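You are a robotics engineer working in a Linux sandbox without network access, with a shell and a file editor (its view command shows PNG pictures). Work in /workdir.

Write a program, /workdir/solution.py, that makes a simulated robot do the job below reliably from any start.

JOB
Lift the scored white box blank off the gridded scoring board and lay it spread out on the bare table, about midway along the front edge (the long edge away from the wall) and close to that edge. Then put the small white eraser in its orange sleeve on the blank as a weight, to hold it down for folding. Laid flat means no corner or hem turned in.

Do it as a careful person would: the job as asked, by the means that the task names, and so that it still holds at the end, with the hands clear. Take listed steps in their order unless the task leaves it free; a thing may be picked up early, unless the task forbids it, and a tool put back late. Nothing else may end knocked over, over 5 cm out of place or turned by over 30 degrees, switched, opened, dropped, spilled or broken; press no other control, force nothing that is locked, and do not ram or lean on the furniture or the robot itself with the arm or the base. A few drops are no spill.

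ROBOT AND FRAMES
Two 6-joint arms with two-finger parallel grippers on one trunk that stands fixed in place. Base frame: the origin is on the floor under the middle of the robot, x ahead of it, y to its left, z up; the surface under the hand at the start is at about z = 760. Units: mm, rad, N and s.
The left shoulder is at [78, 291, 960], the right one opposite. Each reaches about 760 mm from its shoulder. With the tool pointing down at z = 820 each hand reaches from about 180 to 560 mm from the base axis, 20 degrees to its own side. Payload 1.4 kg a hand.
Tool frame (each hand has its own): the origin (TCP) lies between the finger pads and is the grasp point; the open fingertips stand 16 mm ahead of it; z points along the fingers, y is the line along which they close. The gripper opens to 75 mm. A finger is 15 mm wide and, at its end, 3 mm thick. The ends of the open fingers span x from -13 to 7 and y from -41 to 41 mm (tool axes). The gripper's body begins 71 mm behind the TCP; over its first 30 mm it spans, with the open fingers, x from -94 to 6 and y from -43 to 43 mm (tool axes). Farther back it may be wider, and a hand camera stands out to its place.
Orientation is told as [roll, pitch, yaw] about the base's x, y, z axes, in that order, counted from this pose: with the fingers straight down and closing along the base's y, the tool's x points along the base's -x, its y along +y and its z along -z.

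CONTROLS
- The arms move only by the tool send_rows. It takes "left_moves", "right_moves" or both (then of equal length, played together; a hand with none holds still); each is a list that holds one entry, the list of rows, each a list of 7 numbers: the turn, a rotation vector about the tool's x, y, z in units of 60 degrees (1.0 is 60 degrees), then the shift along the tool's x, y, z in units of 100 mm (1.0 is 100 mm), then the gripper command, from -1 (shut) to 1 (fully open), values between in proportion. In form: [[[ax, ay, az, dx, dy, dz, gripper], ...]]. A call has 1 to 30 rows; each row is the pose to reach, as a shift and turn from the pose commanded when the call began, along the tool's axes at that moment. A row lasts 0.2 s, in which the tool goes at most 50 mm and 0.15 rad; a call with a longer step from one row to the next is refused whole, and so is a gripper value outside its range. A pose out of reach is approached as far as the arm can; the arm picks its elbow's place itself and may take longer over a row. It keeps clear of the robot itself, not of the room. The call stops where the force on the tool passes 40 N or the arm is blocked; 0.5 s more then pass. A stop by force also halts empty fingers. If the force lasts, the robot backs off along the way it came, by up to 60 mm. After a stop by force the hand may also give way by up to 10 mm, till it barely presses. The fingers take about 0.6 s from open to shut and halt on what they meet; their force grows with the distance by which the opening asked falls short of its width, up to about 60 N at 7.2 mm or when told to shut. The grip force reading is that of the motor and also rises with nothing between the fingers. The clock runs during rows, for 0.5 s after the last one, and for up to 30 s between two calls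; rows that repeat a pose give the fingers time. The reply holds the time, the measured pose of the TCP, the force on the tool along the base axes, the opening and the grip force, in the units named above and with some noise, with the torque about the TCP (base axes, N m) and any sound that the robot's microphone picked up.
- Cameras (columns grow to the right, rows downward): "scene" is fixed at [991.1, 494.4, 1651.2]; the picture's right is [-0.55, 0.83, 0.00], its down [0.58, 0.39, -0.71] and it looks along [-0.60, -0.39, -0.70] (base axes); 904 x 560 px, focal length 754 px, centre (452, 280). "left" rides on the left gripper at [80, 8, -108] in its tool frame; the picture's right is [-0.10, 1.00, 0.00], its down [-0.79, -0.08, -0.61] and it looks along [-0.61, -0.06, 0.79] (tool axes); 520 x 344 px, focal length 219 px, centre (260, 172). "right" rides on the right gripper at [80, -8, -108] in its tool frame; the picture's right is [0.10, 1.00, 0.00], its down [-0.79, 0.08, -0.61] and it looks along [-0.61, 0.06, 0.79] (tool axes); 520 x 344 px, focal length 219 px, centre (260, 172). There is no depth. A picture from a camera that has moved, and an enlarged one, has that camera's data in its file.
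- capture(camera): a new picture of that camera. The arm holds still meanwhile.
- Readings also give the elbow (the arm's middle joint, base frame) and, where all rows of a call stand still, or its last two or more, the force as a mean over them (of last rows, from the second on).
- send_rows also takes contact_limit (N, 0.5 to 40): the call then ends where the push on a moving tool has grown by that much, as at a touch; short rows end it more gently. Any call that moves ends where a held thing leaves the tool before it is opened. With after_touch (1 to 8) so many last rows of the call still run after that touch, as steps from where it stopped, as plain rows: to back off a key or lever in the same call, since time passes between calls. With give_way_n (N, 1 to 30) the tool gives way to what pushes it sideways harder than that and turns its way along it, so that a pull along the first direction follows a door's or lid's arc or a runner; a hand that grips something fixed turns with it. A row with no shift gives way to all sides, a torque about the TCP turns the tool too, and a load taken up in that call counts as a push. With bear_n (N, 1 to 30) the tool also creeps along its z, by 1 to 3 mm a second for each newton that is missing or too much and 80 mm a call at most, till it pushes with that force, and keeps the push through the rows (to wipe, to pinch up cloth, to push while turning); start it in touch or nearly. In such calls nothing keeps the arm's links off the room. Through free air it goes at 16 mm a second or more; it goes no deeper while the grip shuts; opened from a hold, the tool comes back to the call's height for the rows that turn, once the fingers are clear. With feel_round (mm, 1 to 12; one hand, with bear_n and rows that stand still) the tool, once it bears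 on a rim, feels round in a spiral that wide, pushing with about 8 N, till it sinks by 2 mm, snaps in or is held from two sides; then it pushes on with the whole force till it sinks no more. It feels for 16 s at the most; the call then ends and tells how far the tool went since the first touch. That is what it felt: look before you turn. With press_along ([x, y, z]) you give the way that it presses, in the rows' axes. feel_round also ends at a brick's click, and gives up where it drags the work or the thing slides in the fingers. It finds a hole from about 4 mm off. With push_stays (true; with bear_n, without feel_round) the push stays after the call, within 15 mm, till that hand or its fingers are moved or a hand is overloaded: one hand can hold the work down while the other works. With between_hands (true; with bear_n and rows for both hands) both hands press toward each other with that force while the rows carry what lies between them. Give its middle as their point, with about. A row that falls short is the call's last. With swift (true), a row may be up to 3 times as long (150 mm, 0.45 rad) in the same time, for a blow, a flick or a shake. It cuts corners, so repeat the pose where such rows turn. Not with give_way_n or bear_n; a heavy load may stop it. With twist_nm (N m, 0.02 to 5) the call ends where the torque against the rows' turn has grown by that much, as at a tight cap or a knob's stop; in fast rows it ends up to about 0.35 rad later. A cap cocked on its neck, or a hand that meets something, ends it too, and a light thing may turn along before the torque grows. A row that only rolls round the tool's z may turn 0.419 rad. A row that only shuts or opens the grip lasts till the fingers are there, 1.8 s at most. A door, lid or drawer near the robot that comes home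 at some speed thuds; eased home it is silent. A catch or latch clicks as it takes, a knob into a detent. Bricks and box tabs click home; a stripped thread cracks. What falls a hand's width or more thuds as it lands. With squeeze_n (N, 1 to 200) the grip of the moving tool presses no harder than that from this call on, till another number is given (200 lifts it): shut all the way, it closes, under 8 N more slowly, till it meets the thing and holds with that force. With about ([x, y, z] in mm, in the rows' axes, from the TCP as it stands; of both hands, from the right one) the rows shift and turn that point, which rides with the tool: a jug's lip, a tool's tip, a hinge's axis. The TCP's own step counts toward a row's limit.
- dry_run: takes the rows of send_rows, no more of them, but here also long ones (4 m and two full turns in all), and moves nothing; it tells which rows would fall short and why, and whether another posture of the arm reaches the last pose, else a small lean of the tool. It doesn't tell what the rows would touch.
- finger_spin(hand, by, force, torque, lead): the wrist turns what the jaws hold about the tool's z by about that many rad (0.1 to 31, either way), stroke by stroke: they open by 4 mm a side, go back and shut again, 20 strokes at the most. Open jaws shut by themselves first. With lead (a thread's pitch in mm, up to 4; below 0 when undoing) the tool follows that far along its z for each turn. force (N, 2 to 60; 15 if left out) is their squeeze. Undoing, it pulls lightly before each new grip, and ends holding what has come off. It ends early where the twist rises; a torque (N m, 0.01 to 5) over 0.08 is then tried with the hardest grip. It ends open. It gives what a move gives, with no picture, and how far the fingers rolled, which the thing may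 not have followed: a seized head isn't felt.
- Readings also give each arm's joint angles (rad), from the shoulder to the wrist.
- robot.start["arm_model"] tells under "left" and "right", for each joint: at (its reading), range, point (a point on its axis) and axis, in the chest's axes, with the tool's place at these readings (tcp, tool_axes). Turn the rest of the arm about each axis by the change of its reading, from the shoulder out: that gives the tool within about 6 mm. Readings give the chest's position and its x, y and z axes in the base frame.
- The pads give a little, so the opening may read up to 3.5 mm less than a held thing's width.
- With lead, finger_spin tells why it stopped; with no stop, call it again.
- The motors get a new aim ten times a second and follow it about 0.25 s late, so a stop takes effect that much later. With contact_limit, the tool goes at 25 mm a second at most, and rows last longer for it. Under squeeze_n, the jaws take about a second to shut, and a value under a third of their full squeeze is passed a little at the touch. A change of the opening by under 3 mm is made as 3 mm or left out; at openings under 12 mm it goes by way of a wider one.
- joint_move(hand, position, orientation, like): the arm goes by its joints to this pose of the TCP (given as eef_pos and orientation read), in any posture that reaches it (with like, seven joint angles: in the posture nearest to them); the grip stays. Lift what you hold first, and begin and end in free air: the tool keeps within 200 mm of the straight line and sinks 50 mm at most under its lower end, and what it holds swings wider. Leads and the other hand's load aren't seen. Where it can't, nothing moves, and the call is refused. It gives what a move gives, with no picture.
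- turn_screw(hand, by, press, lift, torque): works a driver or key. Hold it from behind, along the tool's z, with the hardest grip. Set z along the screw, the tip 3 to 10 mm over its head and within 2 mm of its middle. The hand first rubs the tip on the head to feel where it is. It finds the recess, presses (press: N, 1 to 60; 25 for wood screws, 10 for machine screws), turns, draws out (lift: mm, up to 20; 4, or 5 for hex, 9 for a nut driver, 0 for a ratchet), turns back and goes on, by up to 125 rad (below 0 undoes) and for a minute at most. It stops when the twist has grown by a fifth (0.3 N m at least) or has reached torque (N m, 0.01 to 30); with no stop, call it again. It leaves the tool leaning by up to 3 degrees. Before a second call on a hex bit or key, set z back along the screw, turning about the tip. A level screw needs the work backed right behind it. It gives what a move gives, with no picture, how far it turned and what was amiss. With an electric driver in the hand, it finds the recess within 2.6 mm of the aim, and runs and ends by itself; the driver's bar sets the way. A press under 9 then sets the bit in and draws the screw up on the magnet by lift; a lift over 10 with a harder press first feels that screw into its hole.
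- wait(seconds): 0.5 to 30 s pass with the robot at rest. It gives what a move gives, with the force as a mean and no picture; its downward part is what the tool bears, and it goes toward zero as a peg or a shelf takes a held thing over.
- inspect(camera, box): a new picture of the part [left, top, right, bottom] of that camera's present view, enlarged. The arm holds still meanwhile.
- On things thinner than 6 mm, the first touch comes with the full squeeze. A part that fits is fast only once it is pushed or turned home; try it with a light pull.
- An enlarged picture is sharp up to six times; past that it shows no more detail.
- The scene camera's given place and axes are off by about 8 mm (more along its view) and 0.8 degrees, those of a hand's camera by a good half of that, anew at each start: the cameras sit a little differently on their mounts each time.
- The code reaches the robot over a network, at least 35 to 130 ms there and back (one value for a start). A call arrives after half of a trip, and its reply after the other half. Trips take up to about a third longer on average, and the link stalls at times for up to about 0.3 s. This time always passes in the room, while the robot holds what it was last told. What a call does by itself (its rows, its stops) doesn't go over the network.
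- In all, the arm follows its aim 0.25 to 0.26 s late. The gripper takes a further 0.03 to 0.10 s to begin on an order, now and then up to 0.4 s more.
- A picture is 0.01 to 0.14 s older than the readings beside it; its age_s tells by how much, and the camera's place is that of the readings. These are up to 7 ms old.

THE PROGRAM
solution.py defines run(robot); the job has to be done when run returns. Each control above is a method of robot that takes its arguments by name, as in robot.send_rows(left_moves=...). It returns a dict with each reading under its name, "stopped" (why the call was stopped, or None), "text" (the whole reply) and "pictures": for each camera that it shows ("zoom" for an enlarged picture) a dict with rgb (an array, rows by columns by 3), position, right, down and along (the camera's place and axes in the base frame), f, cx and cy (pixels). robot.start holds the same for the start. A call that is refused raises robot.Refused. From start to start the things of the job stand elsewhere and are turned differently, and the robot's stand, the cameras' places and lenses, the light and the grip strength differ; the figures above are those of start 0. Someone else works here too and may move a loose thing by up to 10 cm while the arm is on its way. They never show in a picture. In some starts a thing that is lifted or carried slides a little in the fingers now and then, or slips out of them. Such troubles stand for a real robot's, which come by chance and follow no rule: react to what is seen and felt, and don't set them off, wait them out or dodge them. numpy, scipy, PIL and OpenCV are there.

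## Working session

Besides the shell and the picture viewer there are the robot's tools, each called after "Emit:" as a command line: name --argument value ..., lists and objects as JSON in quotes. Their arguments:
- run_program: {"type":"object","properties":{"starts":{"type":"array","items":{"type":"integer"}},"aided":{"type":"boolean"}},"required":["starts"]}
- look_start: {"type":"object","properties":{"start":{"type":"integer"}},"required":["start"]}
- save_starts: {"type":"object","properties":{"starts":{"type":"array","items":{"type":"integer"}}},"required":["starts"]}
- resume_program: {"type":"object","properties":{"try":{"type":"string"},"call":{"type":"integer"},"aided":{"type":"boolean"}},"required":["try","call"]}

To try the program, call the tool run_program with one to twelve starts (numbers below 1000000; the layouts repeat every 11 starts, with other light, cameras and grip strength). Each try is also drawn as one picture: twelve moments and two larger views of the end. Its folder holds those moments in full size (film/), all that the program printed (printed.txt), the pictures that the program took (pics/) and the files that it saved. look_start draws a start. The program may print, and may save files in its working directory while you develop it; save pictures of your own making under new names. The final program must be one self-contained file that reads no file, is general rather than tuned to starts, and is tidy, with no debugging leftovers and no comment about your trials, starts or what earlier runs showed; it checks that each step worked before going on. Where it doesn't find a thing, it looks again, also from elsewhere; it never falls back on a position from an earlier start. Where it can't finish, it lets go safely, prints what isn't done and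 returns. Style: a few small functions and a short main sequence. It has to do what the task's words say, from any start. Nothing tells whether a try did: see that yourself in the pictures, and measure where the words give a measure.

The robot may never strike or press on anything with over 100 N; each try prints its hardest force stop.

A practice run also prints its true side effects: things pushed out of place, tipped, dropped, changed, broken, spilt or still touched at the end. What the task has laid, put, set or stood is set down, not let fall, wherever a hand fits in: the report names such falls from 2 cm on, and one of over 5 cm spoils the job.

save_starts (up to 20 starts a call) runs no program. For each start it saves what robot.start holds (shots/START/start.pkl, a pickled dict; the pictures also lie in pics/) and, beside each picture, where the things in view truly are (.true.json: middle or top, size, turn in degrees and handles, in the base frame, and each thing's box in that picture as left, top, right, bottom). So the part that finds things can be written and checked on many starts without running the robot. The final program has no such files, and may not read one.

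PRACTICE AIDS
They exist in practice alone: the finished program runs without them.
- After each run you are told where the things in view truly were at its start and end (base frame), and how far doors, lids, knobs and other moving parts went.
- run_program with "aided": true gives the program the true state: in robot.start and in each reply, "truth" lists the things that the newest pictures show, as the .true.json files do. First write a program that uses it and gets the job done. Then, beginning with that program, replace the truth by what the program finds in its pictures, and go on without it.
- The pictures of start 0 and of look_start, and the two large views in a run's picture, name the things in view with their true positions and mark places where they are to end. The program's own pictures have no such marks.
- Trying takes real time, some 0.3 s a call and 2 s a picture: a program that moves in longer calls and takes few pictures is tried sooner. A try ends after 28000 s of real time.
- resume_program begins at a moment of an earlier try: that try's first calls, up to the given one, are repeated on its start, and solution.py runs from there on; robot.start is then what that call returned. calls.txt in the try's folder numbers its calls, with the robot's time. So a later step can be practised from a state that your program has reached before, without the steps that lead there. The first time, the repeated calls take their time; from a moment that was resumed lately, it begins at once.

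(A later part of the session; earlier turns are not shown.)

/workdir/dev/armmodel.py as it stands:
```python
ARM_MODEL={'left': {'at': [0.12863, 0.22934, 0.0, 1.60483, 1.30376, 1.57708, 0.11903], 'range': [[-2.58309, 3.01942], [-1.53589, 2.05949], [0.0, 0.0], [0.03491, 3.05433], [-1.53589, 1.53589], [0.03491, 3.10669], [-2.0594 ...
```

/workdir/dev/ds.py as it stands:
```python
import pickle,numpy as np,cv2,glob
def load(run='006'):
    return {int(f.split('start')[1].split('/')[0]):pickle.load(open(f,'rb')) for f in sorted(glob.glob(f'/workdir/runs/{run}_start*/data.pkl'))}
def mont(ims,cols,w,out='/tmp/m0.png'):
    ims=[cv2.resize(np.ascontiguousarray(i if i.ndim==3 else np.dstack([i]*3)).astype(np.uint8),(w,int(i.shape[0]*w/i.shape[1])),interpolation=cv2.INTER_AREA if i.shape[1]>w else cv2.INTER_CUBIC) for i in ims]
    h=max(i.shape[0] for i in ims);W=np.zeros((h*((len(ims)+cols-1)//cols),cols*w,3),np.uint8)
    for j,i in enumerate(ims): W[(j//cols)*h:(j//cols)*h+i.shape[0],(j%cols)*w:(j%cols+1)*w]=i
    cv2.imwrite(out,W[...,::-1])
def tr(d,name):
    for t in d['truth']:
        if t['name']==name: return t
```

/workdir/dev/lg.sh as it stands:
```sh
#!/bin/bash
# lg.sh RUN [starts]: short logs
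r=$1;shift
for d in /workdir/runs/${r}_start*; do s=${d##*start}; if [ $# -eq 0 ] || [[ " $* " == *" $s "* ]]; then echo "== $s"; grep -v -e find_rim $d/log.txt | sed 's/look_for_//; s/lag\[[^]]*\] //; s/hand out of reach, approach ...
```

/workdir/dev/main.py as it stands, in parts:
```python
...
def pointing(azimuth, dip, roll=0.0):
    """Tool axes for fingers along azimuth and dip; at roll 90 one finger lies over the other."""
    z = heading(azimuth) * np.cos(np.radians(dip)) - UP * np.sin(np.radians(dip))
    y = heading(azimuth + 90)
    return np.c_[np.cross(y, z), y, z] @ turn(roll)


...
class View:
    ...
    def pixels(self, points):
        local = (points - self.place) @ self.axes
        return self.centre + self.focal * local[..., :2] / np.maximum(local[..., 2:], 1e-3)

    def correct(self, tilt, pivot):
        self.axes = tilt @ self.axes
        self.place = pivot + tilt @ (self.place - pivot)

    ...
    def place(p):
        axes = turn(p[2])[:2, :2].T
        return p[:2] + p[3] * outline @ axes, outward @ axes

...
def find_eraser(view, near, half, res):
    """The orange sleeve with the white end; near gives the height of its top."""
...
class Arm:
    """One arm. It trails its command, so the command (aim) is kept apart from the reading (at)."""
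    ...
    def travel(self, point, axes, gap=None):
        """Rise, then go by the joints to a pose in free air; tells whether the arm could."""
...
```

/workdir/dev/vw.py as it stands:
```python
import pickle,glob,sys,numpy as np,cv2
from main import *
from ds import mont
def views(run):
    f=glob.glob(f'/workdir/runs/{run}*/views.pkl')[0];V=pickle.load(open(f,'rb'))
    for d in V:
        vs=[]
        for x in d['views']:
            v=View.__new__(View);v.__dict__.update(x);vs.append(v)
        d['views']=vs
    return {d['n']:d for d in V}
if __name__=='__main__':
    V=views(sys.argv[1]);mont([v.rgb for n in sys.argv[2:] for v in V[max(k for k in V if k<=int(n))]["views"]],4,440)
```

Emit:
run_program --starts '[30,35,39,37,38,40]' --aided true

```text
start 30: the program ran to its end; ended at 138 s after 114 calls; force stops 0; side effects: none; picture: runs/013_start30/film.png
truly, at the start (base frame, mm): white box blank middle [720.0, 83.0, 779.0], its own corners [[600.0, 115.0, 779.0], [630.0, -2.0, 779.0], [839.0, 51.0, 779.0], [810.0, 168.0, 779.0]], 100% lying open; table front strip top [355.0, 50.0, 760.0], turned -90.0 degrees; eraser middle [557.0, 342.0, 766.0], turned 169.0 degrees; swing-out ruler middle [569.0, -112.0, 773.0], turned to 0.0 degrees (shut 88.0, open 0.0); orange box blank middle [615.0, 435.0, 760.0], its own corners [[510.0, 501.0, 761.0], [504.0, 380.0, 761.0], [720.0, 369.0, 761.0], [726.0, 490.0, 761.0]], 100% lying open; grid sheet middle [648.0, 51.0, 760.0], its own corners [[508.0, 267.0, 760.0], [508.0, -165.0, 760.0], [788.0, -165.0, 760.0], [788.0, 267.0, 760.0]], 100% lying open
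truly, at the end (base frame, mm): white box blank middle [343.0, 40.0, 760.0], its own corners [[271.0, -60.0, 760.0], [391.0, -74.0, 760.0], [415.0, 141.0, 760.0], [295.0, 154.0, 760.0]], 100% lying open; table front strip top [355.0, 50.0, 760.0], turned -90.0 degrees; eraser middle [346.0, 40.0, 766.0], turned 87.0 degrees; pulpboard coaster middle [535.0, -390.0, 761.0], turned -88.0 degrees; note card middle [532.0, -535.0, 760.0], its own corners [[497.0, -470.0, 760.0], [491.0, -596.0, 760.0], [567.0, -600.0, 760.0], [573.0, -474.0, 760.0]], 100% lying open; rubber stamp middle [607.0, -488.0, 773.0], turned -111.0 degrees; rubber stamp middle [622.0, -405.0, 773.0], turned -81.0 degrees; orange box blank middle [615.0, 435.0, 760.0], its own corners [[510.0, 501.0, 761.0], [504.0, 380.0, 761.0], [720.0, 369.0, 761.0], [726.0, 490.0, 761.0]], 100% lying open; cleaning cloth middle [352.0, -756.0, 762.0], its own corners [[267.0, -694.0, 761.0], [296.0, -840.0, 763.0], [437.0, -815.0, 767.0], [414.0, -671.0, 762.0]], 100% lying open; scored card base middle [610.0, 595.0, 760.0], its own corners [[500.0, 661.0, 761.0], [505.0, 521.0, 761.0], [720.0, 529.0, 761.0], [715.0, 669.0, 761.0]], 100% lying open; wooden plaque middle [532.0, -685.0, 763.0], turned -87.0 degrees; paper offcut middle [655.0, -271.0, 760.0], its own corners [[591.0, -266.0, 760.0], [629.0, -330.0, 760.0], [719.0, -276.0, 760.0], [681.0, -212.0, 760.0]], 100% lying open; swing-out ruler middle [569.0, -112.0, 773.0], turned to -0.0 degrees (shut 88.0, open 0.0); folded scrap paper middle [664.0, -262.0, 763.0], its own corners [[604.0, -239.0, 760.0], [656.0, -325.0, 760.0], [656.0, -324.0, 761.0], [605.0, -239.0, 761.0]], 51% lying open; folded paper slip middle [667.0, -251.0, 769.0], its own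 corners [[624.0, -231.0, 762.0], [659.0, -298.0, 762.0], [661.0, -297.0, 763.0], [626.0, -231.0, 763.0]], 52% lying open
truly, parts that move: swing-out ruler turns from 88 (shut) to 0 (open) degrees: 0 at the start, 0 to 0 on the way, -0 at the end; clear guide rail turns from 0 (shut) to 92 (open) degrees: 91 at the start, 91 to 91 on the way, 91 at the end; scoring slider slides from 0 (shut) to 305 (open) mm: 0 at the start, 0 to 0 on the way, 0 at the end; scoring button slides from 0 (shut) to 2 (open) mm: -0 at the start, -0 to -0 on the way, -0 at the end; punch lever turns from 0 (shut) to 8 (open) degrees: -0 at the start, -0 to -0 on the way, -0 at the end; punch ram slides from 0 (shut) to 11 (open) mm: -0 at the start, -0 to -0 on the way, -0 at the end
Done: the blank lies at the front edge with the eraser on it.

start 35: the program ran to its end; ended at 133 s after 109 calls; force stops 0; side effects: none; picture: runs/013_start35/film.png
truly, at the start (base frame, mm): white box blank middle [620.0, 33.0, 779.0], its own corners [[500.0, 65.0, 779.0], [530.0, -52.0, 779.0], [739.0, 1.0, 779.0], [710.0, 118.0, 779.0]], 100% lying open; table front strip top [255.0, 0.0, 760.0], turned -90.0 degrees; eraser middle [385.0, 333.0, 766.0], turned 98.0 degrees; orange box blank middle [515.0, 385.0, 760.0], its own corners [[410.0, 451.0, 761.0], [404.0, 330.0, 761.0], [620.0, 319.0, 761.0], [626.0, 440.0, 761.0]], 100% lying open; swing-out ruler middle [469.0, -162.0, 773.0], turned to 0.0 degrees (shut 88.0, open 0.0); clear guide rail middle [617.0, 149.0, 813.0], turned to 91.0 degrees (shut 0.0, open 92.0); grid sheet middle [548.0, 1.0, 760.0], its own corners [[408.0, 217.0, 760.0], [408.0, -215.0, 760.0], [688.0, -215.0, 760.0], [688.0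, 217.0, 760.0]], 100% lying open; scoring board middle [616.0, 33.0, 774.0], turned -90.0 degrees; scored card base middle [510.0, 545.0, 760.0], its own corners [[400.0, 611.0, 761.0], [405.0, 471.0, 761.0], [620.0, 479.0, 761.0], [615.0, 619.0, 761.0]], 100% lying open; glue stick cap middle [690.0, 470.0, 839.0], turned -70.0 degrees; glue stick middle [690.0, 470.0, 801.0], turned -70.0 degrees; yellow card strip middle [735.0, 305.0, 760.0], its own corners [[664.0, 323.0, 761.0], [667.0, 278.0, 761.0], [806.0, 287.0, 761.0], [803.0, 332.0, 761.0]], 100% lying open; folded paper slip middle [567.0, -301.0, 769.0], its own corners [[524.0, -281.0, 762.0], [559.0, -348.0, 762.0], [561.0, -347.0, 763.0], [526.0, -281.0, 763.0]], 52% lying open
truly, at the end (base frame, mm): white box blank middle [256.0, -2.0, 760.0], its own corners [[179.0, -98.0, 760.0], [298.0, -118.0, 760.0], [334.0, 95.0, 760.0], [215.0, 115.0, 760.0]], 100% lying open; table front strip top [255.0, 0.0, 760.0], turned -90.0 degrees; eraser middle [261.0, -17.0, 766.0], turned -93.0 degrees; pulpboard coaster middle [435.0, -440.0, 761.0], turned -88.0 degrees; orange box blank middle [513.0, 383.0, 760.0], its own corners [[408.0, 450.0, 761.0], [401.0, 329.0, 761.0], [617.0, 317.0, 761.0], [624.0, 438.0, 761.0]], 100% lying open; rubber stamp middle [522.0, -455.0, 773.0], turned -81.0 degrees; note card middle [432.0, -585.0, 760.0], its own corners [[397.0, -520.0, 760.0], [391.0, -646.0, 760.0], [467.0, -650.0, 760.0], [473.0, -524.0, 760.0]], 100% lying open; rubber stamp middle [507.0, -538.0, 773.0], turned -111.0 degrees; scored card base middle [510.0, 545.0, 760.0], its own corners [[400.0, 611.0, 761.0], [405.0, 471.0, 761.0], [620.0, 479.0, 761.0], [615.0, 619.0, 761.0]], 100%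 lying open; paper offcut middle [555.0, -321.0, 760.0], its own corners [[491.0, -316.0, 760.0], [529.0, -380.0, 760.0], [619.0, -326.0, 760.0], [581.0, -262.0, 760.0]], 100% lying open; folded scrap paper middle [564.0, -312.0, 763.0], its own corners [[504.0, -289.0, 760.0], [556.0, -375.0, 760.0], [556.0, -374.0, 761.0], [505.0, -289.0, 761.0]], 51% lying open; folded paper slip middle [567.0, -301.0, 769.0], its own corners [[524.0, -281.0, 762.0], [559.0, -348.0, 762.0], [561.0, -347.0, 763.0], [526.0, -281.0, 763.0]], 52% lying open; swing-out ruler middle [469.0, -162.0, 773.0], turned to -0.0 degrees (shut 88.0, open 0.0); orange ink pad lid middle [608.0, -480.0, 776.0], turned to -0.0 degrees (shut 0.0, open 150.0); orange ink pad middle [610.0, -480.0, 767.0], turned -90.0 degrees; rubber stamp middle [528.0, -635.0, 773.0], turned -62.0 degrees
truly, parts that move: swing-out ruler turns from 88 (shut) to 0 (open) degrees: 0 at the start, 0 to 0 on the way, -0 at the end; clear guide rail turns from 0 (shut) to 92 (open) degrees: 91 at the start, 91 to 91 on the way, 91 at the end; black ink pad lid turns from 0 (shut) to 150 (open) degrees: -0 at the start, -0 to -0 on the way, -0 at the end; orange ink pad lid turns from 0 (shut) to 150 (open) degrees: -0 at the start, -0 to -0 on the way, -0 at the end; scoring slider slides from 0 (shut) to 305 (open) mm: 0 at the start, 0 to 0 on the way, 0 at the end; scoring button slides from 0 (shut) to 2 (open) mm: -0 at the start, -0 to -0 on the way, -0 at the end
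Done: the blank lies at the front edge with the eraser on it.

start 39: the program ran to its end; ended at 134 s after 112 calls; force stops 0; side effects: none; picture: runs/013_start39/film.png
truly, at the start (base frame, mm): white box blank middle [670.0, 82.0, 779.0], its own corners [[550.0, 114.0, 779.0], [580.0, -2.0, 779.0], [789.0, 50.0, 779.0], [760.0, 167.0, 779.0]], 100% lying open; table front strip top [305.0, 50.0, 760.0], turned -90.0 degrees; eraser middle [445.0, 313.0, 766.0], turned 37.0 degrees; swing-out ruler middle [519.0, -112.0, 773.0], turned to 0.0 degrees (shut 88.0, open 0.0); grid sheet middle [598.0, 51.0, 760.0], its own corners [[458.0, 267.0, 760.0], [458.0, -165.0, 760.0], [738.0, -165.0, 760.0], [738.0, 267.0, 760.0]], 100% lying open; orange box blank middle [565.0, 435.0, 760.0], its own corners [[460.0, 501.0, 761.0], [454.0, 380.0, 761.0], [670.0, 369.0, 761.0], [676.0, 489.0, 761.0]], 100% lying open; clear guide rail middle [667.0, 198.0, 813.0], turned to 91.0 degrees (shut 0.0, open 92.0)
truly, at the end (base frame, mm): white box blank middle [272.0, 57.0, 760.0], its own corners [[227.0, -59.0, 760.0], [347.0, -42.0, 760.0], [316.0, 172.0, 760.0], [197.0, 155.0, 760.0]], 100% lying open; table front strip top [305.0, 50.0, 760.0], turned -90.0 degrees; eraser middle [299.0, 60.0, 766.0], turned -90.0 degrees; pulpboard coaster middle [485.0, -390.0, 761.0], turned -88.0 degrees; note card middle [482.0, -535.0, 760.0], its own corners [[447.0, -470.0, 760.0], [441.0, -597.0, 760.0], [517.0, -601.0, 760.0], [523.0, -474.0, 760.0]], 100% lying open; rubber stamp middle [557.0, -488.0, 773.0], turned -111.0 degrees; rubber stamp middle [572.0, -405.0, 773.0], turned -81.0 degrees; orange box blank middle [565.0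, 435.0, 760.0], its own corners [[460.0, 501.0, 761.0], [454.0, 380.0, 761.0], [670.0, 369.0, 761.0], [676.0, 489.0, 761.0]], 100% lying open; scored card base middle [560.0, 595.0, 760.0], its own corners [[450.0, 661.0, 761.0], [455.0, 521.0, 761.0], [670.0, 529.0, 761.0], [666.0, 668.0, 761.0]], 100% lying open; paper offcut middle [605.0, -271.0, 760.0], its own corners [[541.0, -266.0, 760.0], [579.0, -330.0, 760.0], [669.0, -276.0, 760.0], [631.0, -212.0, 760.0]], 100% lying open; wooden plaque middle [482.0, -685.0, 763.0], turned -87.0 degrees; folded scrap paper middle [613.0, -262.0, 763.0], its own corners [[554.0, -239.0, 760.0], [606.0, -325.0, 760.0], [606.0, -324.0, 761.0], [555.0, -239.0, 761.0]], 51% lying open; folded paper slip middle [617.0, -251.0, 769.0], its own corners [[574.0, -232.0, 762.0], [609.0, -298.0, 762.0], [611.0, -297.0, 763.0], [576.0, -231.0, 763.0]], 52% lying open; orange ink pad lid middle [658.0, -430.0, 776.0], turned to -0.0 degrees (shut 0.0, open 150.0); cleaning cloth middle [302.0, -756.0, 762.0], its own corners [[217.0, -694.0, 761.0], [246.0, -840.0, 763.0], [387.0, -816.0, 767.0], [364.0, -671.0, 762.0]], 100% lying open; swing-out ruler middle [519.0, -112.0, 773.0], turned to -0.0 degrees (shut 88.0, open 0.0)
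truly, parts that move: swing-out ruler turns from 88 (shut) to 0 (open) degrees: 0 at the start, 0 to 0 on the way, -0 at the end; clear guide rail turns from 0 (shut) to 92 (open) degrees: 91 at the start, 91 to 91 on the way, 91 at the end; scoring slider slides from 0 (shut) to 305 (open) mm: 0 at the start, 0 to 0 on the way, 0 at the end; scoring button slides from 0 (shut) to 2 (open) mm: -0 at the start, -0 to -0 on the way, -0 at the end; punch lever turns from 0 (shut) to 8 (open) degrees: -0 at the start, -0 to -0 on the way, -0 at the end; orange ink pad lid turns from 0 (shut) to 150 (open) degrees: -0 at the start, -0 to -0 on the way, -0 at the end
Done: the blank lies at the front edge with the eraser on it.

start 37: the program ran to its end; ended at 174 s after 140 calls; force stops 0; side effects: none; picture: runs/013_start37/film.png
truly, at the start (base frame, mm): white box blank middle [670.0, 32.0, 779.0], its own corners [[550.0, 64.0, 779.0], [580.0, -52.0, 779.0], [789.0, 0.0, 779.0], [760.0, 117.0, 779.0]], 100% lying open; table front strip top [305.0, 0.0, 760.0], turned -90.0 degrees; eraser middle [522.0, 287.0, 766.0], turned -174.0 degrees; swing-out ruler middle [519.0, -162.0, 773.0], turned to 0.0 degrees (shut 88.0, open 0.0); orange box blank middle [565.0, 385.0, 760.0], its own corners [[460.0, 451.0, 761.0], [454.0, 330.0, 761.0], [670.0, 319.0, 761.0], [676.0, 439.0, 761.0]], 100% lying open; clear guide rail middle [667.0, 148.0, 813.0], turned to 91.0 degrees (shut 0.0, open 92.0); grid sheet middle [598.0, 1.0, 760.0], its own corners [[458.0, 217.0, 760.0], [458.0, -215.0, 760.0], [738.0, -215.0, 760.0], [738.0, 217.0, 760.0]], 100% lying open; scoring board middle [666.0, 33.0, 774.0], turned -90.0 degrees; scored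 card base middle [560.0, 545.0, 760.0], its own corners [[450.0, 611.0, 761.0], [455.0, 471.0, 761.0], [670.0, 479.0, 761.0], [666.0, 618.0, 761.0]], 100% lying open
truly, at the end (base frame, mm): white box blank middle [290.0, 15.0, 760.0], its own corners [[204.0, -74.0, 760.0], [320.0, -105.0, 760.0], [376.0, 104.0, 760.0], [259.0, 135.0, 760.0]], 100% lying open; table front strip top [305.0, 0.0, 760.0], turned -90.0 degrees; eraser middle [309.0, 4.0, 766.0], turned 88.0 degrees; pulpboard coaster middle [485.0, -440.0, 761.0], turned -88.0 degrees; note card middle [482.0, -585.0, 760.0], its own corners [[447.0, -520.0, 760.0], [440.0, -647.0, 760.0], [517.0, -651.0, 760.0], [523.0, -524.0, 760.0]], 100% lying open; rubber stamp middle [572.0, -455.0, 773.0], turned -81.0 degrees; orange box blank middle [565.0, 385.0, 760.0], its own corners [[460.0, 451.0, 761.0], [454.0, 330.0, 761.0], [670.0, 319.0, 761.0], [676.0, 439.0, 761.0]], 100% lying open; rubber stamp middle [557.0, -538.0, 773.0], turned -111.0 degrees; scored card base middle [560.0, 545.0, 760.0], its own corners [[450.0, 611.0, 761.0], [455.0, 471.0, 761.0], [670.0, 479.0, 761.0], [666.0, 618.0, 761.0]], 100% lying open; paper offcut middle [605.0, -321.0, 760.0], its own corners [[541.0, -316.0, 760.0], [579.0, -380.0, 760.0], [669.0, -326.0, 760.0], [631.0, -262.0, 760.0]], 100% lying open; swing-out ruler middle [519.0, -162.0, 773.0], turned to -0.0 degrees (shut 88.0, open 0.0); folded scrap paper middle [613.0, -312.0, 763.0], its own corners [[554.0, -289.0, 760.0], [606.0, -375.0, 760.0], [606.0, -374.0, 761.0], [555.0, -289.0, 761.0]], 51% lying open; folded paper slip middle [617.0, -301.0, 769.0], its own corners [[574.0, -282.0, 762.0], [609.0, -348.0, 762.0], [611.0, -347.0, 763.0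], [576.0, -281.0, 763.0]], 52% lying open; rubber stamp middle [578.0, -635.0, 773.0], turned -62.0 degrees; bone folder middle [350.0, 742.0, 763.0], turned -90.0 degrees; orange ink pad lid middle [658.0, -480.0, 776.0], turned to -0.0 degrees (shut 0.0, open 150.0)
truly, parts that move: swing-out ruler turns from 88 (shut) to 0 (open) degrees: 0 at the start, 0 to 0 on the way, -0 at the end; clear guide rail turns from 0 (shut) to 92 (open) degrees: 91 at the start, 91 to 91 on the way, 91 at the end; scoring slider slides from 0 (shut) to 305 (open) mm: 0 at the start, 0 to 0 on the way, 0 at the end; scoring button slides from 0 (shut) to 2 (open) mm: -0 at the start, -0 to -0 on the way, -0 at the end; orange ink pad lid turns from 0 (shut) to 150 (open) degrees: -0 at the start, -0 to -0 on the way, -0 at the end; punch lever turns from 0 (shut) to 8 (open) degrees: -0 at the start, -0 to -0 on the way, -0 at the end; punch ram slides from 0 (shut) to 11 (open) mm: -0 at the start, -0 to -0 on the way, -0 at the end
Done: the blank lies at the front edge with the eraser on it.

start 38: the program ran to its end; ended at 133 s after 107 calls; force stops 0; side effects: none; picture: runs/013_start38/film.png
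truly, at the start (base frame, mm): white box blank middle [670.0, 32.0, 779.0], its own corners [[550.0, 64.0, 779.0], [580.0, -52.0, 779.0], [789.0, 0.0, 779.0], [760.0, 117.0, 779.0]], 100% lying open; table front strip top [305.0, 0.0, 760.0], turned -90.0 degrees; eraser middle [469.0, 290.0, 766.0], turned -2.0 degrees; swing-out ruler middle [519.0, -162.0, 773.0], turned to 0.0 degrees (shut 88.0, open 0.0); orange box blank middle [565.0, 385.0, 760.0], its own corners [[460.0, 451.0, 761.0], [454.0, 330.0, 761.0], [670.0, 319.0, 761.0], [676.0, 439.0, 761.0]], 100% lying open; grid sheet middle [598.0, 1.0, 760.0], its own corners [[458.0, 217.0, 760.0], [458.0, -215.0, 760.0], [738.0, -215.0, 760.0], [738.0, 217.0, 760.0]], 100% lying open; clear guide rail middle [667.0, 148.0, 813.0], turned to 91.0 degrees (shut 0.0, open 92.0); scored card base middle [560.0, 545.0, 760.0], its own corners [[450.0, 611.0, 761.0], [455.0, 471.0, 761.0], [670.0, 479.0, 761.0], [666.0, 618.0, 761.0]], 100% lying open
truly, at the end (base frame, mm): white box blank middle [291.0, 4.0, 760.0], its own corners [[215.0, -94.0, 760.0], [335.0, -112.0, 760.0], [367.0, 102.0, 760.0], [248.0, 120.0, 760.0]], 100% lying open; table front strip top [305.0, 0.0, 760.0], turned -90.0 degrees; eraser middle [295.0, 7.0, 766.0], turned -92.0 degrees; pulpboard coaster middle [485.0, -440.0, 761.0], turned -88.0 degrees; note card middle [482.0, -585.0, 760.0], its own corners [[447.0, -520.0, 760.0], [440.0, -647.0, 760.0], [517.0, -651.0, 760.0], [523.0, -524.0, 760.0]], 100% lying open; orange box blank middle [565.0, 385.0, 760.0], its own corners [[460.0, 451.0, 761.0], [454.0, 330.0, 761.0], [670.0, 319.0, 761.0], [676.0, 439.0, 761.0]], 100% lying open; rubber stamp middle [572.0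, -455.0, 773.0], turned -81.0 degrees; rubber stamp middle [557.0, -538.0, 773.0], turned -111.0 degrees; scored card base middle [560.0, 545.0, 760.0], its own corners [[450.0, 611.0, 761.0], [455.0, 471.0, 761.0], [670.0, 479.0, 761.0], [666.0, 618.0, 761.0]], 100% lying open; paper offcut middle [605.0, -321.0, 760.0], its own corners [[541.0, -316.0, 760.0], [579.0, -380.0, 760.0], [669.0, -326.0, 760.0], [631.0, -262.0, 760.0]], 100% lying open; swing-out ruler middle [519.0, -162.0, 773.0], turned to -0.0 degrees (shut 88.0, open 0.0); folded scrap paper middle [613.0, -312.0, 763.0], its own corners [[554.0, -289.0, 760.0], [606.0, -375.0, 760.0], [606.0, -374.0, 761.0], [555.0, -289.0, 761.0]], 51% lying open; folded paper slip middle [617.0, -301.0, 769.0], its own corners [[574.0, -282.0, 762.0], [609.0, -348.0, 762.0], [611.0, -347.0, 763.0], [576.0, -281.0, 763.0]], 52% lying open; rubber stamp middle [578.0, -635.0, 773.0], turned -62.0 degrees; orange ink pad lid middle [658.0, -480.0, 776.0], turned to -0.0 degrees (shut 0.0, open 150.0); orange ink pad middle [660.0, -480.0, 767.0], turned -90.0 degrees
truly, parts that move: swing-out ruler turns from 88 (shut) to 0 (open) degrees: 0 at the start, 0 to 0 on the way, -0 at the end; clear guide rail turns from 0 (shut) to 92 (open) degrees: 91 at the start, 91 to 91 on the way, 91 at the end; scoring slider slides from 0 (shut) to 305 (open) mm: 0 at the start, 0 to 0 on the way, 0 at the end; scoring button slides from 0 (shut) to 2 (open) mm: -0 at the start, -0 to -0 on the way, -0 at the end; orange ink pad lid turns from 0 (shut) to 150 (open) degrees: -0 at the start, -0 to -0 on the way, -0 at the end; punch lever turns from 0 (shut) to 8 (open) degrees: -0 at the start, -0 to -0 on the way, -0 at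 the end
Done: the blank lies at the front edge with the eraser on it.

start 40: the program ran to its end; ended at 251 s after 228 calls; force stops 0; side effects: none; picture: runs/013_start40/film.png
truly, at the start (base frame, mm): white box blank middle [670.0, 32.0, 779.0], its own corners [[550.0, 64.0, 779.0], [580.0, -52.0, 779.0], [789.0, 0.0, 779.0], [760.0, 117.0, 779.0]], 100% lying open; table front strip top [305.0, 0.0, 760.0], turned -90.0 degrees; eraser middle [630.0, 246.0, 766.0], turned -32.0 degrees; swing-out ruler middle [519.0, -162.0, 773.0], turned to 0.0 degrees (shut 88.0, open 0.0); orange box blank middle [565.0, 385.0, 760.0], its own corners [[460.0, 451.0, 761.0], [454.0, 330.0, 761.0], [670.0, 319.0, 761.0], [676.0, 439.0, 761.0]], 100% lying open; clear guide rail middle [667.0, 148.0, 813.0], turned to 91.0 degrees (shut 0.0, open 92.0); grid sheet middle [598.0, 1.0, 760.0], its own corners [[458.0, 217.0, 760.0], [458.0, -215.0, 760.0], [738.0, -215.0, 760.0], [738.0, 217.0, 760.0]], 100% lying open; scored card base middle [560.0, 545.0, 760.0], its own corners [[450.0, 611.0, 761.0], [455.0, 471.0, 761.0], [670.0, 479.0, 761.0], [666.0, 618.0, 761.0]], 100% lying open; scoring board middle [666.0, 33.0, 774.0], turned -90.0 degrees
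truly, at the end (base frame, mm): white box blank middle [283.0, -35.0, 760.0], its own corners [[218.0, -141.0, 760.0], [339.0, -146.0, 760.0], [348.0, 70.0, 760.0], [227.0, 75.0, 760.0]], 100% lying open; table front strip top [305.0, 0.0, 760.0], turned -90.0 degrees; eraser middle [273.0, -34.0, 766.0], turned -91.0 degrees; pulpboard coaster middle [485.0, -440.0, 761.0], turned -88.0 degrees; note card middle [482.0, -585.0, 760.0], its own corners [[447.0, -520.0, 760.0], [440.0, -647.0, 760.0], [517.0, -651.0, 760.0], [523.0, -524.0, 760.0]], 100% lying open; orange box blank middle [565.0, 385.0, 760.0], its own corners [[460.0, 451.0, 761.0], [454.0, 330.0, 761.0], [670.0, 319.0, 761.0], [676.0, 439.0, 761.0]], 100% lying open; rubber stamp middle [572.0, -455.0, 773.0], turned -81.0 degrees; rubber stamp middle [557.0, -538.0, 773.0], turned -111.0 degrees; scored card base middle [560.0, 545.0, 760.0], its own corners [[450.0, 611.0, 761.0], [455.0, 471.0, 761.0], [670.0, 479.0, 761.0], [666.0, 618.0, 761.0]], 100% lying open; swing-out ruler middle [519.0, -162.0, 773.0], turned to -0.0 degrees (shut 88.0, open 0.0); paper offcut middle [605.0, -321.0, 760.0], its own corners [[541.0, -316.0, 760.0], [579.0, -380.0, 760.0], [669.0, -326.0, 760.0], [631.0, -262.0, 760.0]], 100% lying open; folded scrap paper middle [613.0, -312.0, 763.0], its own corners [[554.0, -289.0, 760.0], [606.0, -375.0, 760.0], [606.0, -374.0, 761.0], [555.0, -289.0, 761.0]], 51% lying open; folded paper slip middle [617.0, -301.0, 769.0], its own corners [[574.0, -282.0, 762.0], [609.0, -348.0, 762.0], [611.0, -347.0, 763.0], [576.0, -281.0, 763.0]], 52% lying open; bone folder middle [350.0, 742.0, 763.0], turned -90.0 degrees; rubber stamp middle [578.0, -635.0, 773.0], turned -62.0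 degrees; orange ink pad lid middle [658.0, -480.0, 776.0], turned to -0.0 degrees (shut 0.0, open 150.0)
truly, parts that move: swing-out ruler turns from 88 (shut) to 0 (open) degrees: 0 at the start, 0 to 0 on the way, -0 at the end; clear guide rail turns from 0 (shut) to 92 (open) degrees: 91 at the start, 91 to 91 on the way, 91 at the end; scoring slider slides from 0 (shut) to 305 (open) mm: 0 at the start, 0 to 0 on the way, 0 at the end; scoring button slides from 0 (shut) to 2 (open) mm: -0 at the start, -0 to -0 on the way, -0 at the end; orange ink pad lid turns from 0 (shut) to 150 (open) degrees: -0 at the start, -0 to -0 on the way, -0 at the end; punch lever turns from 0 (shut) to 8 (open) degrees: -0 at the start, -0 to -0 on the way, -0 at the end; punch ram slides from 0 (shut) to 11 (open) mm: -0 at the start, -0 to -0 on the way, -0 at the end
Done: the blank lies at the front edge with the eraser on it.
```

```bash
cd /workdir/dev; ./lg.sh 013 39 37 40; grep -h creep ../runs/013_start3[058]/log.txt;  grep -h -A1 carry_blank ../runs/013_start3[058]/log.txt | cut -c1-150
```

```text
== 37
t[-1,2,0] t[0,-6,-1] 7 survey_table (176.0,14.0) @[302,401,984] w75.0 
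t[4,-1,1] 11 blank (F([671,37,766],14,0.94) @[506,-44,978] w0.0  B[670,32,779] 14
28 slide 768.5 @[661,-49,821] w0.0 
t[4,-1,1] 32 blank (F([671,-19,765],30,0.97) @[523,-78,965] w0.0  B[671,-23,779] 30
  creep dz [4,-3,0,-1,0,-1,-1,-1,0,1,0] miss [-1,2,0]
52 pinch_blank 62.0 @[658,-76,793] w0.9 
57 carry_blank None @[344,-48,803] w0.9 
t[3,0,-3] 72 blank (F([303,1,768],75,0.86) @[286,-93,1000] w74.7  B[290,15,760] 75
t[1,1,0] 76 eraser F([517,289,772],188,0.65) @[415,293,1007] w75.0  E[522,287,766] -174
t[3,-1,1] 79 eraser F([520,294,772],188,0.83) @[517,288,854] w56.1  E[522,287,766] -174
t[3,0,1] 93 eraser F([520,290,770],188,0.93) @[524,294,778] w56.1  E[522,287,766] -174
94 take_eraser (8,90) @[523,295,779] w21.3 
  STOP call 96 stopped in row 6 (left hand): the held thing left the tool; the commanded pose is now the measured one
98 put_eraser False @[409,298,867] w47.4 
t[0,1,-1] 102 eraser F([432,294,772],152,0.90) @[320,296,1007] w74.4  E[437,292,766] 149
t[0,0,2] 105 eraser F([436,297,772],152,0.94) @[430,294,856] w56.4  E[437,292,766] 149
t[1,0,2] 119 eraser F([437,295,769],152,0.95) @[436,297,777] w56.4  E[437,292,766] 149
120 take_eraser (-28,90) @[435,297,777] w21.3 
134 put_eraser True @[302,5,831] w48.3 
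t[3,0,-3] 139 blank (F([304,1,768],75,0.74) @[286,-78,994] w74.7  B[290,15,760] 75
== 39
t[-1,0,0] t[0,-1,-2] 7 survey_table (182.0,56.0) @[302,402,983] w75.0 
t[1,1,-1] 11 blank (F([668,85,782],14,0.96) @[512,-3,978] w0.0  B[670,82,779] 14
26 slide 782.7 @[654,0,827] w0.0 
t[0,1,-2] 30 blank (F([667,28,783],15,0.99) @[518,-31,963] w0.0  B[669,24,779] 15
  creep dz [2,-2,0,-1,0,-1,0,-1,0,1,0] miss [0,-1,0]
47 pinch_blank 46.8 @[638,-23,808] w0.8 
52 carry_blank None @[351,-7,802] w0.8 
t[0,-1,-2] 66 blank (F([292,58,764],85,0.79) @[292,-52,1000] w75.0  B[290,61,760] 85
t[0,0,1] 70 eraser F([447,316,772],36,0.89) @[420,336,1007] w75.0  E[445,313,766] 37
t[0,0,0] 73 eraser F([443,314,772],36,0.85) @[447,315,857] w56.0  E[445,313,766] 37
t[0,0,1] 91 eraser F([441,312,769],36,0.61) @[440,314,777] w56.0  E[445,313,766] 37
92 take_eraser (36,90) @[441,314,778] w21.2 
106 put_eraser True @[293,62,833] w48.2 
t[0,-1,-2] 111 blank (F([274,54,765],-82,0.72) @[291,-35,995] w75.0  B[272,57,760] 98
== 40
t[1,-3,0] t[0,5,0] 7 survey_table (180.0,-20.0) @[303,402,982] w75.0 
t[-3,3,-2] 11 blank (F([664,30,792],14,0.97) @[512,-80,978] w0.0  B[670,32,779] 14
28 slide 801.7 @[654,-55,856] w0.0 
t[-3,3,-2] 32 blank (F([667,-26,795],14,0.98) @[514,-86,964] w0.0  B[673,-26,779] 15
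  creep dz [3,-1,3,-4,3,-2,0,0,0,-1,1] miss [0,2,1]
50 pinch_blank 46.3 @[637,-77,822] w1.3 
55 carry_blank None @[347,-85,802] w1.2 
t[-6,1,1] 69 blank (F([279,-23,755],88,0.86) @[291,-128,1003] w75.0  B[283,-36,760] 88
t[0,-3,1] 73 eraser F([625,255,772],332,0.63) @[418,260,1007] w75.0  E[630,246,766] -32
t[-1,-3,0] 76 eraser F([627,253,772],328,0.80) @[606,262,850] w56.0  E[630,246,766] -32
t[0,-3,3] 93 eraser F([630,248,768],332,0.81) @[624,255,774] w56.0  E[630,246,766] -32
94 take_eraser (-28,60) @[624,256,774] w21.2 
  STOP call 96 stopped in row 5 (left hand): the held thing left the tool; the commanded pose is now the measured one
98 put_eraser False @[529,254,858] w47.8 
t[0,-4,2] 102 eraser F([573,263,772],308,0.71) @[465,366,980] w74.9  E[567,255,766] -58
  TEXT 103 ['left : row 6 (row 6: joint 4 at its end (1 is at the shoulder); short by 19.0 mm and 0.017 rad)']
t[-2,-8,1] 105 eraser F([541,275,772],304,0.70) @[555,280,860] w56.8  E[567,255,766] -58
  TEXT 106 ['left : row 1 (row 1: joint 4 at its end (1 is at the shoulder); short by 3.0 mm and 0.07 rad)']
t[-2,-6,1] 108 eraser F([562,263,772],304,0.81) @[556,279,858] w56.8  E[567,255,766] -58
  TEXT 109 ['left : row 1 (row 1: joint 4 at its end (1 is at the shoulder); short by 10.0 mm and 0.052 rad)']
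t[-4,-3,1] 111 eraser F([580,251,772],304,0.90) @[556,277,858] w56.8  E[567,255,766] -58
t[-4,2,1] 114 eraser None @[573,263,864] w56.8  E[567,255,766] -58
114 take_eraser None @[573,263,864] w56.8 
t[0,2,2] 118 eraser None @[437,313,974] w74.8  E[567,255,766] -58
t[0,-3,1] 121 eraser None @[418,260,1006] w74.8  E[567,255,766] -58
t[-1,-3,1] 124 eraser None @[304,351,1005] w74.8  E[567,255,766] -58
t[-1,-3,1] 127 eraser F([565,259,772],304,0.86) @[539,313,981] w74.8  E[567,255,766] -58
t[-2,-11,1] 130 eraser F([534,277,772],304,0.64) @[551,267,832] w56.8  E[567,255,766] -58
  TEXT 131 ['left : row 1 (row 1: joint 4 at its end (1 is at the shoulder); short by 7.0 mm and 0.087 rad)']
t[-6,-4,2] 133 eraser F([577,249,772],304,0.91) @[559,267,852] w56.8  E[567,255,766] -58
t[-6,2,1] 136 eraser None @[570,261,856] w56.8  E[567,255,766] -58
136 take_eraser None @[570,261,856] w56.8 
t[0,0,2] 140 eraser None @[434,310,974] w74.8  E[567,255,766] -58
t[0,-3,1] 143 eraser None @[418,260,1007] w74.8  E[567,255,766] -58
t[-1,-3,1] 146 eraser None @[303,351,1004] w74.8  E[567,255,766] -58
t[-1,-4,1] 149 eraser F([562,260,772],304,0.86) @[539,313,981] w74.8  E[567,255,766] -58
t[-5,-6,2] 152 eraser F([565,257,772],304,0.86) @[557,268,852] w56.8  E[567,255,766] -58
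  TEXT 153 ["left : row 4 (row 4: the arm can't take that pose from this posture; short by 12.0 mm and 0.017 rad)"]
  TEXT 156 ["left : row 1 (row 1: the arm can't take that pose from this posture; short by 8.0 mm and 0.0 rad)"]
t[-3,-4,2] 170 eraser F([579,254,772],304,0.69) @[563,258,781] w56.8  E[567,255,766] -58
  TEXT 171 ['left : row 1 (row 1: joint 4 at its end (1 is at the shoulder); short by 7.0 mm and 0.0 rad)']
  TEXT 172 ['left : row 1 (row 1: joint 4 at its end (1 is at the shoulder); short by 10.0 mm and 0.017 rad)']
  TEXT 173 ['left : row 1 (row 1: joint 4 at its end (1 is at the shoulder); short by 10.0 mm and 0.0 rad)']
  TEXT 175 ['left : row 1 (row 1: joint 4 at its end (1 is at the shoulder); short by 11.0 mm and 0.0 rad)']
t[-3,-4,1] 191 eraser F([578,255,772],304,0.66) @[564,258,779] w56.8  E[567,255,766] -58
  TEXT 192 ['left : row 2 (row 2: joint 4 at its end (1 is at the shoulder); short by 8.0 mm and 0.0 rad)']
  TEXT 193 ["left : row 1 (row 1: the arm can't take that pose from this posture; short by 5.0 mm and 0.0 rad)"]
  TEXT 194 ["left : row 1 (row 1: the arm can't take that pose from this posture; short by 12.0 mm and 0.0 rad)"]
  TEXT 195 ["left : row 1 (row 1: the arm can't take that pose from this posture; short by 9.0 mm and 0.0 rad)"]
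  TEXT 196 ['left : row 1 (row 1: joint 4 at its end (1 is at the shoulder); short by 12.0 mm and 0.0 rad)']
t[-3,-3,1] 208 eraser F([574,256,771],304,0.75) @[567,257,779] w56.8  E[566,255,766] -57
209 take_eraser (-56,80) @[567,257,778] w21.2 
222 put_eraser True @[278,-19,838] w47.8 
t[-5,1,1] 227 blank (F([278,-22,756],87,0.85) @[290,-112,993] w75.0  B[283,-35,760] 88
  creep dz [3, 0, 0, -1, 1, 0, 1, -1, 0, 0, -1, 0] miss [1,0,0]
  creep dz [1, 1, 0, 0, 0, -1, 1, -1, 0, -1, 0] miss [0,0,0]
  creep dz [1, 0, 1, 1, 1, -1, 1, 0, 0, 1, 0] miss [0,1,0]
58 carry_blank None @[400,-15,802] lag[1,2,7] w1.5 
t[0,0,1] 72 look_for_blank (F([345,34,762],84,0.97),V) @[346,-54,1001] lag[0,1,-2] w75.1  B[343, 40, 760] 84 z[760, 760, 760, 760]
--
53 carry_blank None @[317,-45,801] lag[1,3,6] w1.3 
t[3,-1,-2] 67 look_for_blank (F([261,-14,767],80,0.91),V) @[256,-93,1000] lag[0,1,-3] w75.0  B[257, -2, 760] 80 z[760, 760, 760, 760]
--
52 carry_blank None @[351,-55,800] lag[0,3,5] w1.1 
t[0,0,3] 65 look_for_blank (F([289,-3,763],81,0.86),V) @[294,-98,1001] lag[1,1,-2] w75.0  B[291, 4, 760] 81 z[760, 760, 760, 760]
```

```bash
cd /workdir/dev; python - <<'EOF'
from vw import *
ims=[]
for r,n in(('013_start40',118),('013_start40',121),('013_start40',124),('013_start40',73),('013_start37',76),('013_start40',114),('013_start39',111),('013_start37',139)):
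    d=views(r)[n]
    if d['hand']=='left': print(n,[(lambda e:(e.middle[:2].round().tolist(),e.yaw,round(float(e.score),2)))(find_eraser(v,d['target'],260,2.0)) for v in d['views']],d['target'].round())
    ims.append(d['views'][1].rgb)
mont(ims,4,440)
EOF
```

```text
118 [([653.0, 278.0], 152, 0.51), ([648.0, 278.0], 148, 0.46)] [573. 263. 772.]
121 [([557.0, 259.0], 328, 0.41), ([561.0, 263.0], 304, 0.5)] [510. 260. 772.]
124 [([548.0, 255.0], 272, 0.37), ([550.0, 252.0], 276, 0.29)] [300. 260. 772.]
73 [([612.0, 260.0], 132, 0.37), ([625.0, 255.0], 332, 0.63)] [510. 260. 772.]
76 [([518.0, 289.0], 184, 0.63), ([517.0, 289.0], 188, 0.65)] [506. 294. 772.]
114 [([624.0, 230.0], 304, 0.51), ([623.0, 231.0], 304, 0.53)] [580. 251. 772.]
```

View /tmp/m0.png

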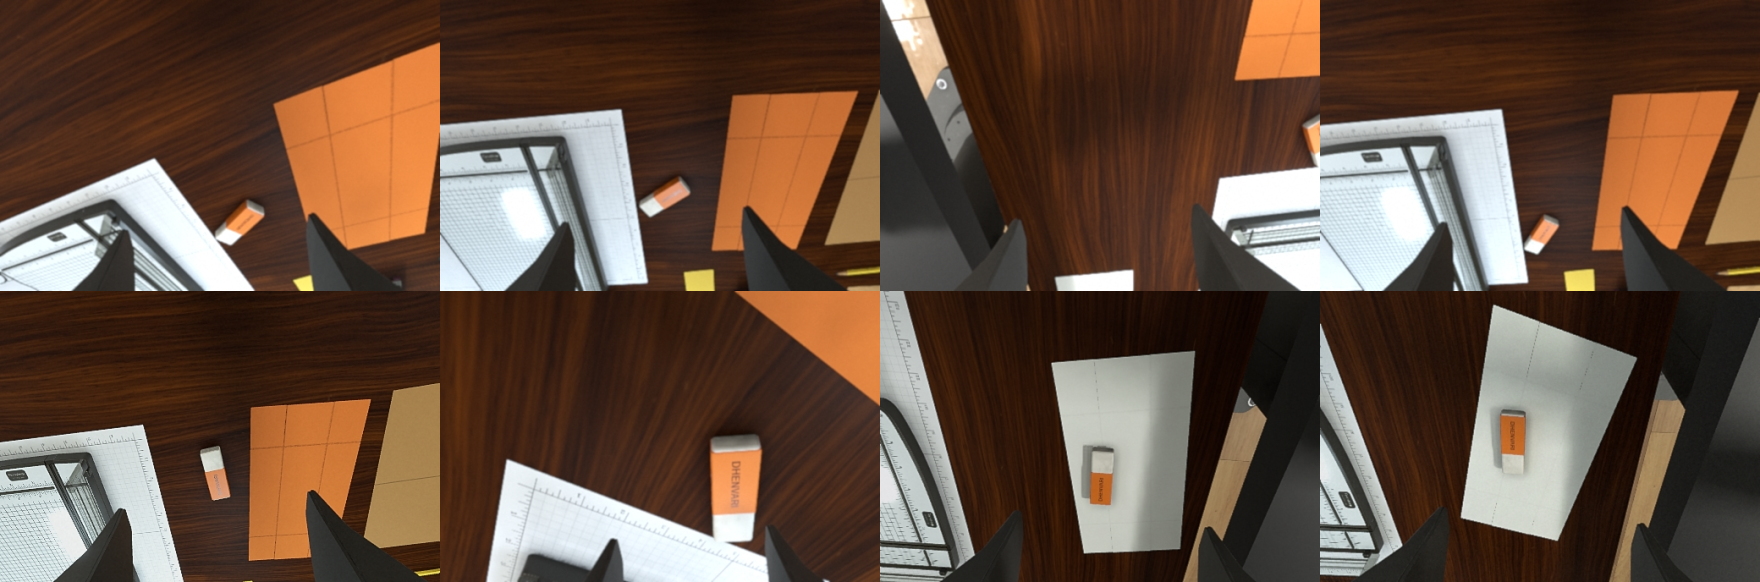

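```bash
cd /workdir/dev; python - <<'EOF'
from vw import *
V=views('013_start40');ims=[]
P=np.array([[458,217,760],[454,330,761],[460,451,761],[670,319,761],[567,255,772.]])
for n in(102,105,111,114,118,127,130,152):
    d=V[n];v=d['views'][0];im=v.rgb.copy()
    for p in v.pixels(P): cv2.circle(im,tuple(int(x) for x in p),4,(0,255,0),1)
    v.correct(d['tilt'].T,d['at'])
    for p in v.pixels(P): cv2.circle(im,tuple(int(x) for x in p),3,(0,160,255),-1)
    cv2.putText(im,str(n),(5,20),0,.7,(255,255,0),2);ims.append(im)
mont(ims,4,440)
EOF
```

```text
(no output)
```

View /tmp/m0.png

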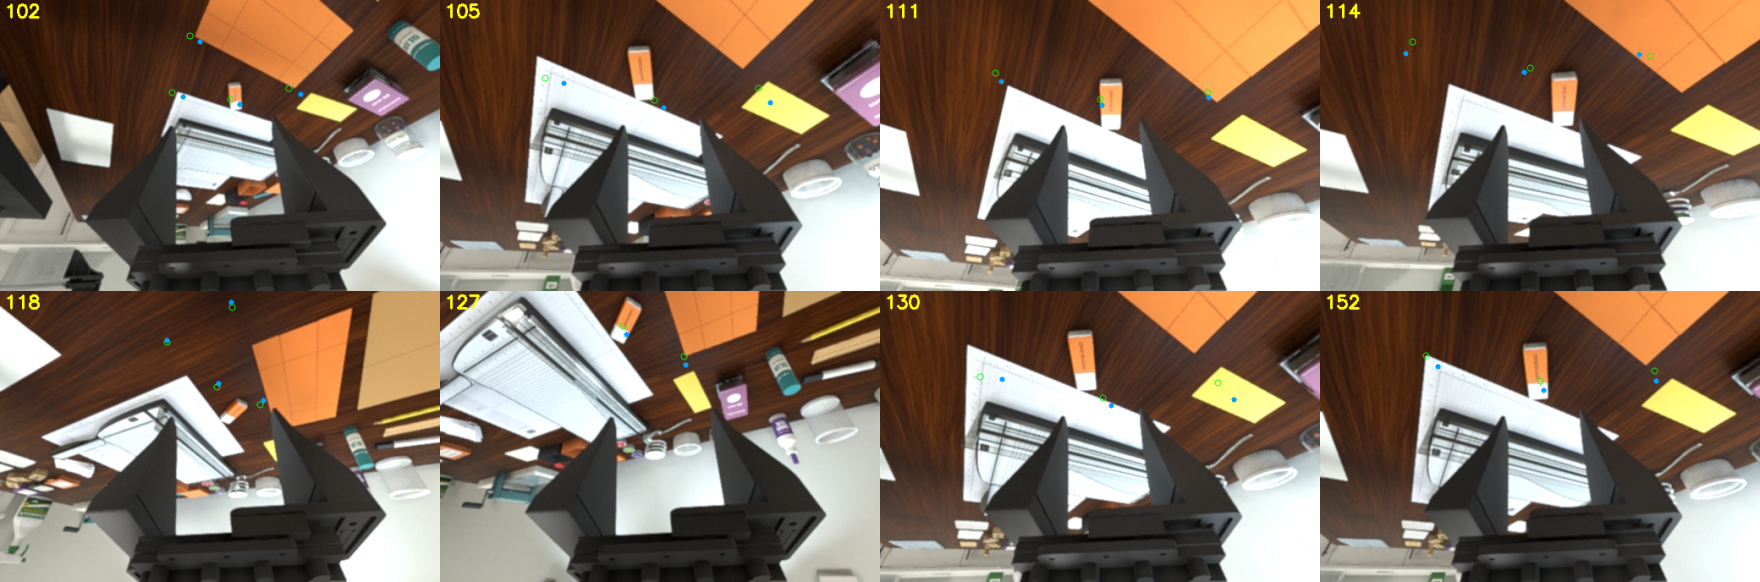

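```bash
cd /workdir/dev; python - <<'EOF'
from vw import *
V=views('013_start40')
for n in(73,76,102,105,108,111,114,118,121,127,130,133,136,140,149,152):
    d=V[n];v=d['views'][0];z=d['views'][1]
    v.correct(d['tilt'].T,d['at']);z.correct(d['tilt'].T,d['at'])
    print(n,d['at'].round(),v.place.round(),z.place.round(),round(np.linalg.norm(v.place-d['at']),1),v.axes[:,2].round(2),z.axes[:,2].round(2))
EOF
sed -n '100,119p' ../runs/013_start40/calls.txt | tr '\n' ';'; ls ../runs/013_start40/pics | tr '\n' ' ' | cut -c300-900; cat ../runs/013_start40/pics/$(ls ../runs/013_start40/pics | grep left.json | sed -n 9p)
```

```text
73 [ 418.  260. 1007.] [ 330.  267. 1107.] [ 330.  267. 1107.] 133.5 [ 0.68 -0.07 -0.73] [ 0.68 -0.07 -0.73]
76 [606. 262. 850.] [505. 326. 909.] [505. 326. 909.] 133.2 [ 0.76 -0.49 -0.43] [ 0.76 -0.49 -0.43]
102 [465. 366. 980.] [ 421.  461. 1063.] [ 421.  461. 1063.] 133.9 [ 0.34 -0.72 -0.61] [ 0.34 -0.72 -0.61]
105 [555. 280. 860.] [514. 364. 951.] [513. 364. 947.] 130.5 [ 0.31 -0.64 -0.7 ] [ 0.3  -0.64 -0.71]
108 [556. 279. 858.] [515. 362. 955.] [515. 362. 955.] 133.7 [ 0.32 -0.63 -0.7 ] [ 0.32 -0.63 -0.7 ]
111 [556. 277. 858.] [514. 359. 953.] [513. 359. 954.] 132.8 [ 0.32 -0.63 -0.71] [ 0.31 -0.63 -0.71]
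114 [573. 263. 864.] [522. 355. 946.] [522. 355. 946.] 133.6 [ 0.4  -0.7  -0.59] [ 0.4  -0.7  -0.59]
118 [437. 313. 974.] [ 332.  359. 1047.] [ 331.  359. 1046.] 135.4 [ 0.78 -0.35 -0.52] [ 0.78 -0.35 -0.52]
121 [ 418.  260. 1006.] [ 330.  268. 1106.] [ 330.  268. 1106.] 133.5 [ 0.68 -0.07 -0.73] [ 0.68 -0.07 -0.73]
127 [539. 313. 981.] [ 437.  357. 1056.] [ 438.  357. 1056.] 133.4 [ 0.78 -0.34 -0.53] [ 0.78 -0.34 -0.53]
130 [551. 267. 832.] [516. 350. 930.] [516. 350. 936.] 133.0 [ 0.28 -0.63 -0.72] [ 0.29 -0.63 -0.72]
133 [559. 267. 852.] [519. 350. 949.] [519. 350. 949.] 133.4 [ 0.32 -0.63 -0.71] [ 0.32 -0.63 -0.71]
136 [570. 261. 856.] [522. 350. 945.] [523. 350. 946.] 135.4 [ 0.38 -0.68 -0.63] [ 0.38 -0.68 -0.62]
140 [434. 310. 974.] [ 330.  356. 1046.] [ 329.  356. 1047.] 134.9 [ 0.78 -0.35 -0.52] [ 0.78 -0.35 -0.52]
149 [539. 313. 981.] [ 438.  357. 1056.] [ 438.  357. 1054.] 132.8 [ 0.78 -0.34 -0.52] [ 0.78 -0.34 -0.53]
152 [557. 268. 852.] [516. 352. 947.] [516. 352. 947.] 133.5 [ 0.32 -0.64 -0.7 ] [ 0.32 -0.64 -0.7 ]
100 119.9 s joint_move;101 120.0 s capture;102 120.1 s inspect;103 123.7 s send_rows;104 123.8 s capture;105 123.8 s inspect;106 125.8 s send_rows;107 125.8 s capture;108 125.9 s inspect;109 128.0 s send_rows;110 128.1 s capture;111 128.2 s inspect;112 130.9 s send_rows;113 130.9 s capture;114 131.0 s inspect;115 133.7 s send_rows;116 135.2 s joint_move;117 135.3 s capture;118 135.4 s inspect;119 138.0 s joint_move;oom.png 081_right.json 081_right.png 082_zoom.json 082_zoom.png 086_left.json 086_left.png 087_zoom.json 087_zoom.png 090_left.json 090_left.png 091_zoom.json 091_zoom.png 109_left.json 109_left.png 110_zoom.json 110_zoom.png 120_left.json 120_left.png 121_zoom.json 121_zoom.png 124_left.json 124_left.png 125_zoom.json 125_zoom.png 127_left.json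 127_left.png 128_zoom.json 128_zoom.png 130_left.json 130_left.png 131_zoom.json 131_zoom.png 134_left.json 134_left.png 135_zoom.json 135_zoom.png 138_left.json 138_left.png 139_zoom.json 139_zoom.png 142_left.json 142_left.png 143_zoom.json 143_zoom.p
{"position": [514.4, 359.0, 953.1], "right": [0.873, 0.486, -0.0403], "down": [0.3695, -0.6053, 0.705], "along": [0.3183, -0.6304, -0.708], "f": 219.4, "cx": 260.0, "cy": 172.0, "age_s": 0.101}
```

```bash
cd /workdir/dev; cat > x_osc.py <<'EOF'

def run(robot):
    out=[]
    robot.start=dict(robot.start);robot.start['arm_model']=ARM_MODEL
    arm=Arm(robot,'left');arm.gap=56.8
    arm.travel([437,313,974],pointing(-20,70),gap=75)
    for i in range(16):
        r=robot.capture(camera='left');p=r['pictures']['left'];out.append((r.get('time'),p,r.get('left_eef_pos'),r.get('left_joint angles')))
        if i>7: robot.wait(seconds=0.5)
    _pk.dump(out,open('osc.pkl','wb'))
EOF
cat main.py debug.py armmodel.py x_osc.py > ../solution.py
```

```text
(no output)
```

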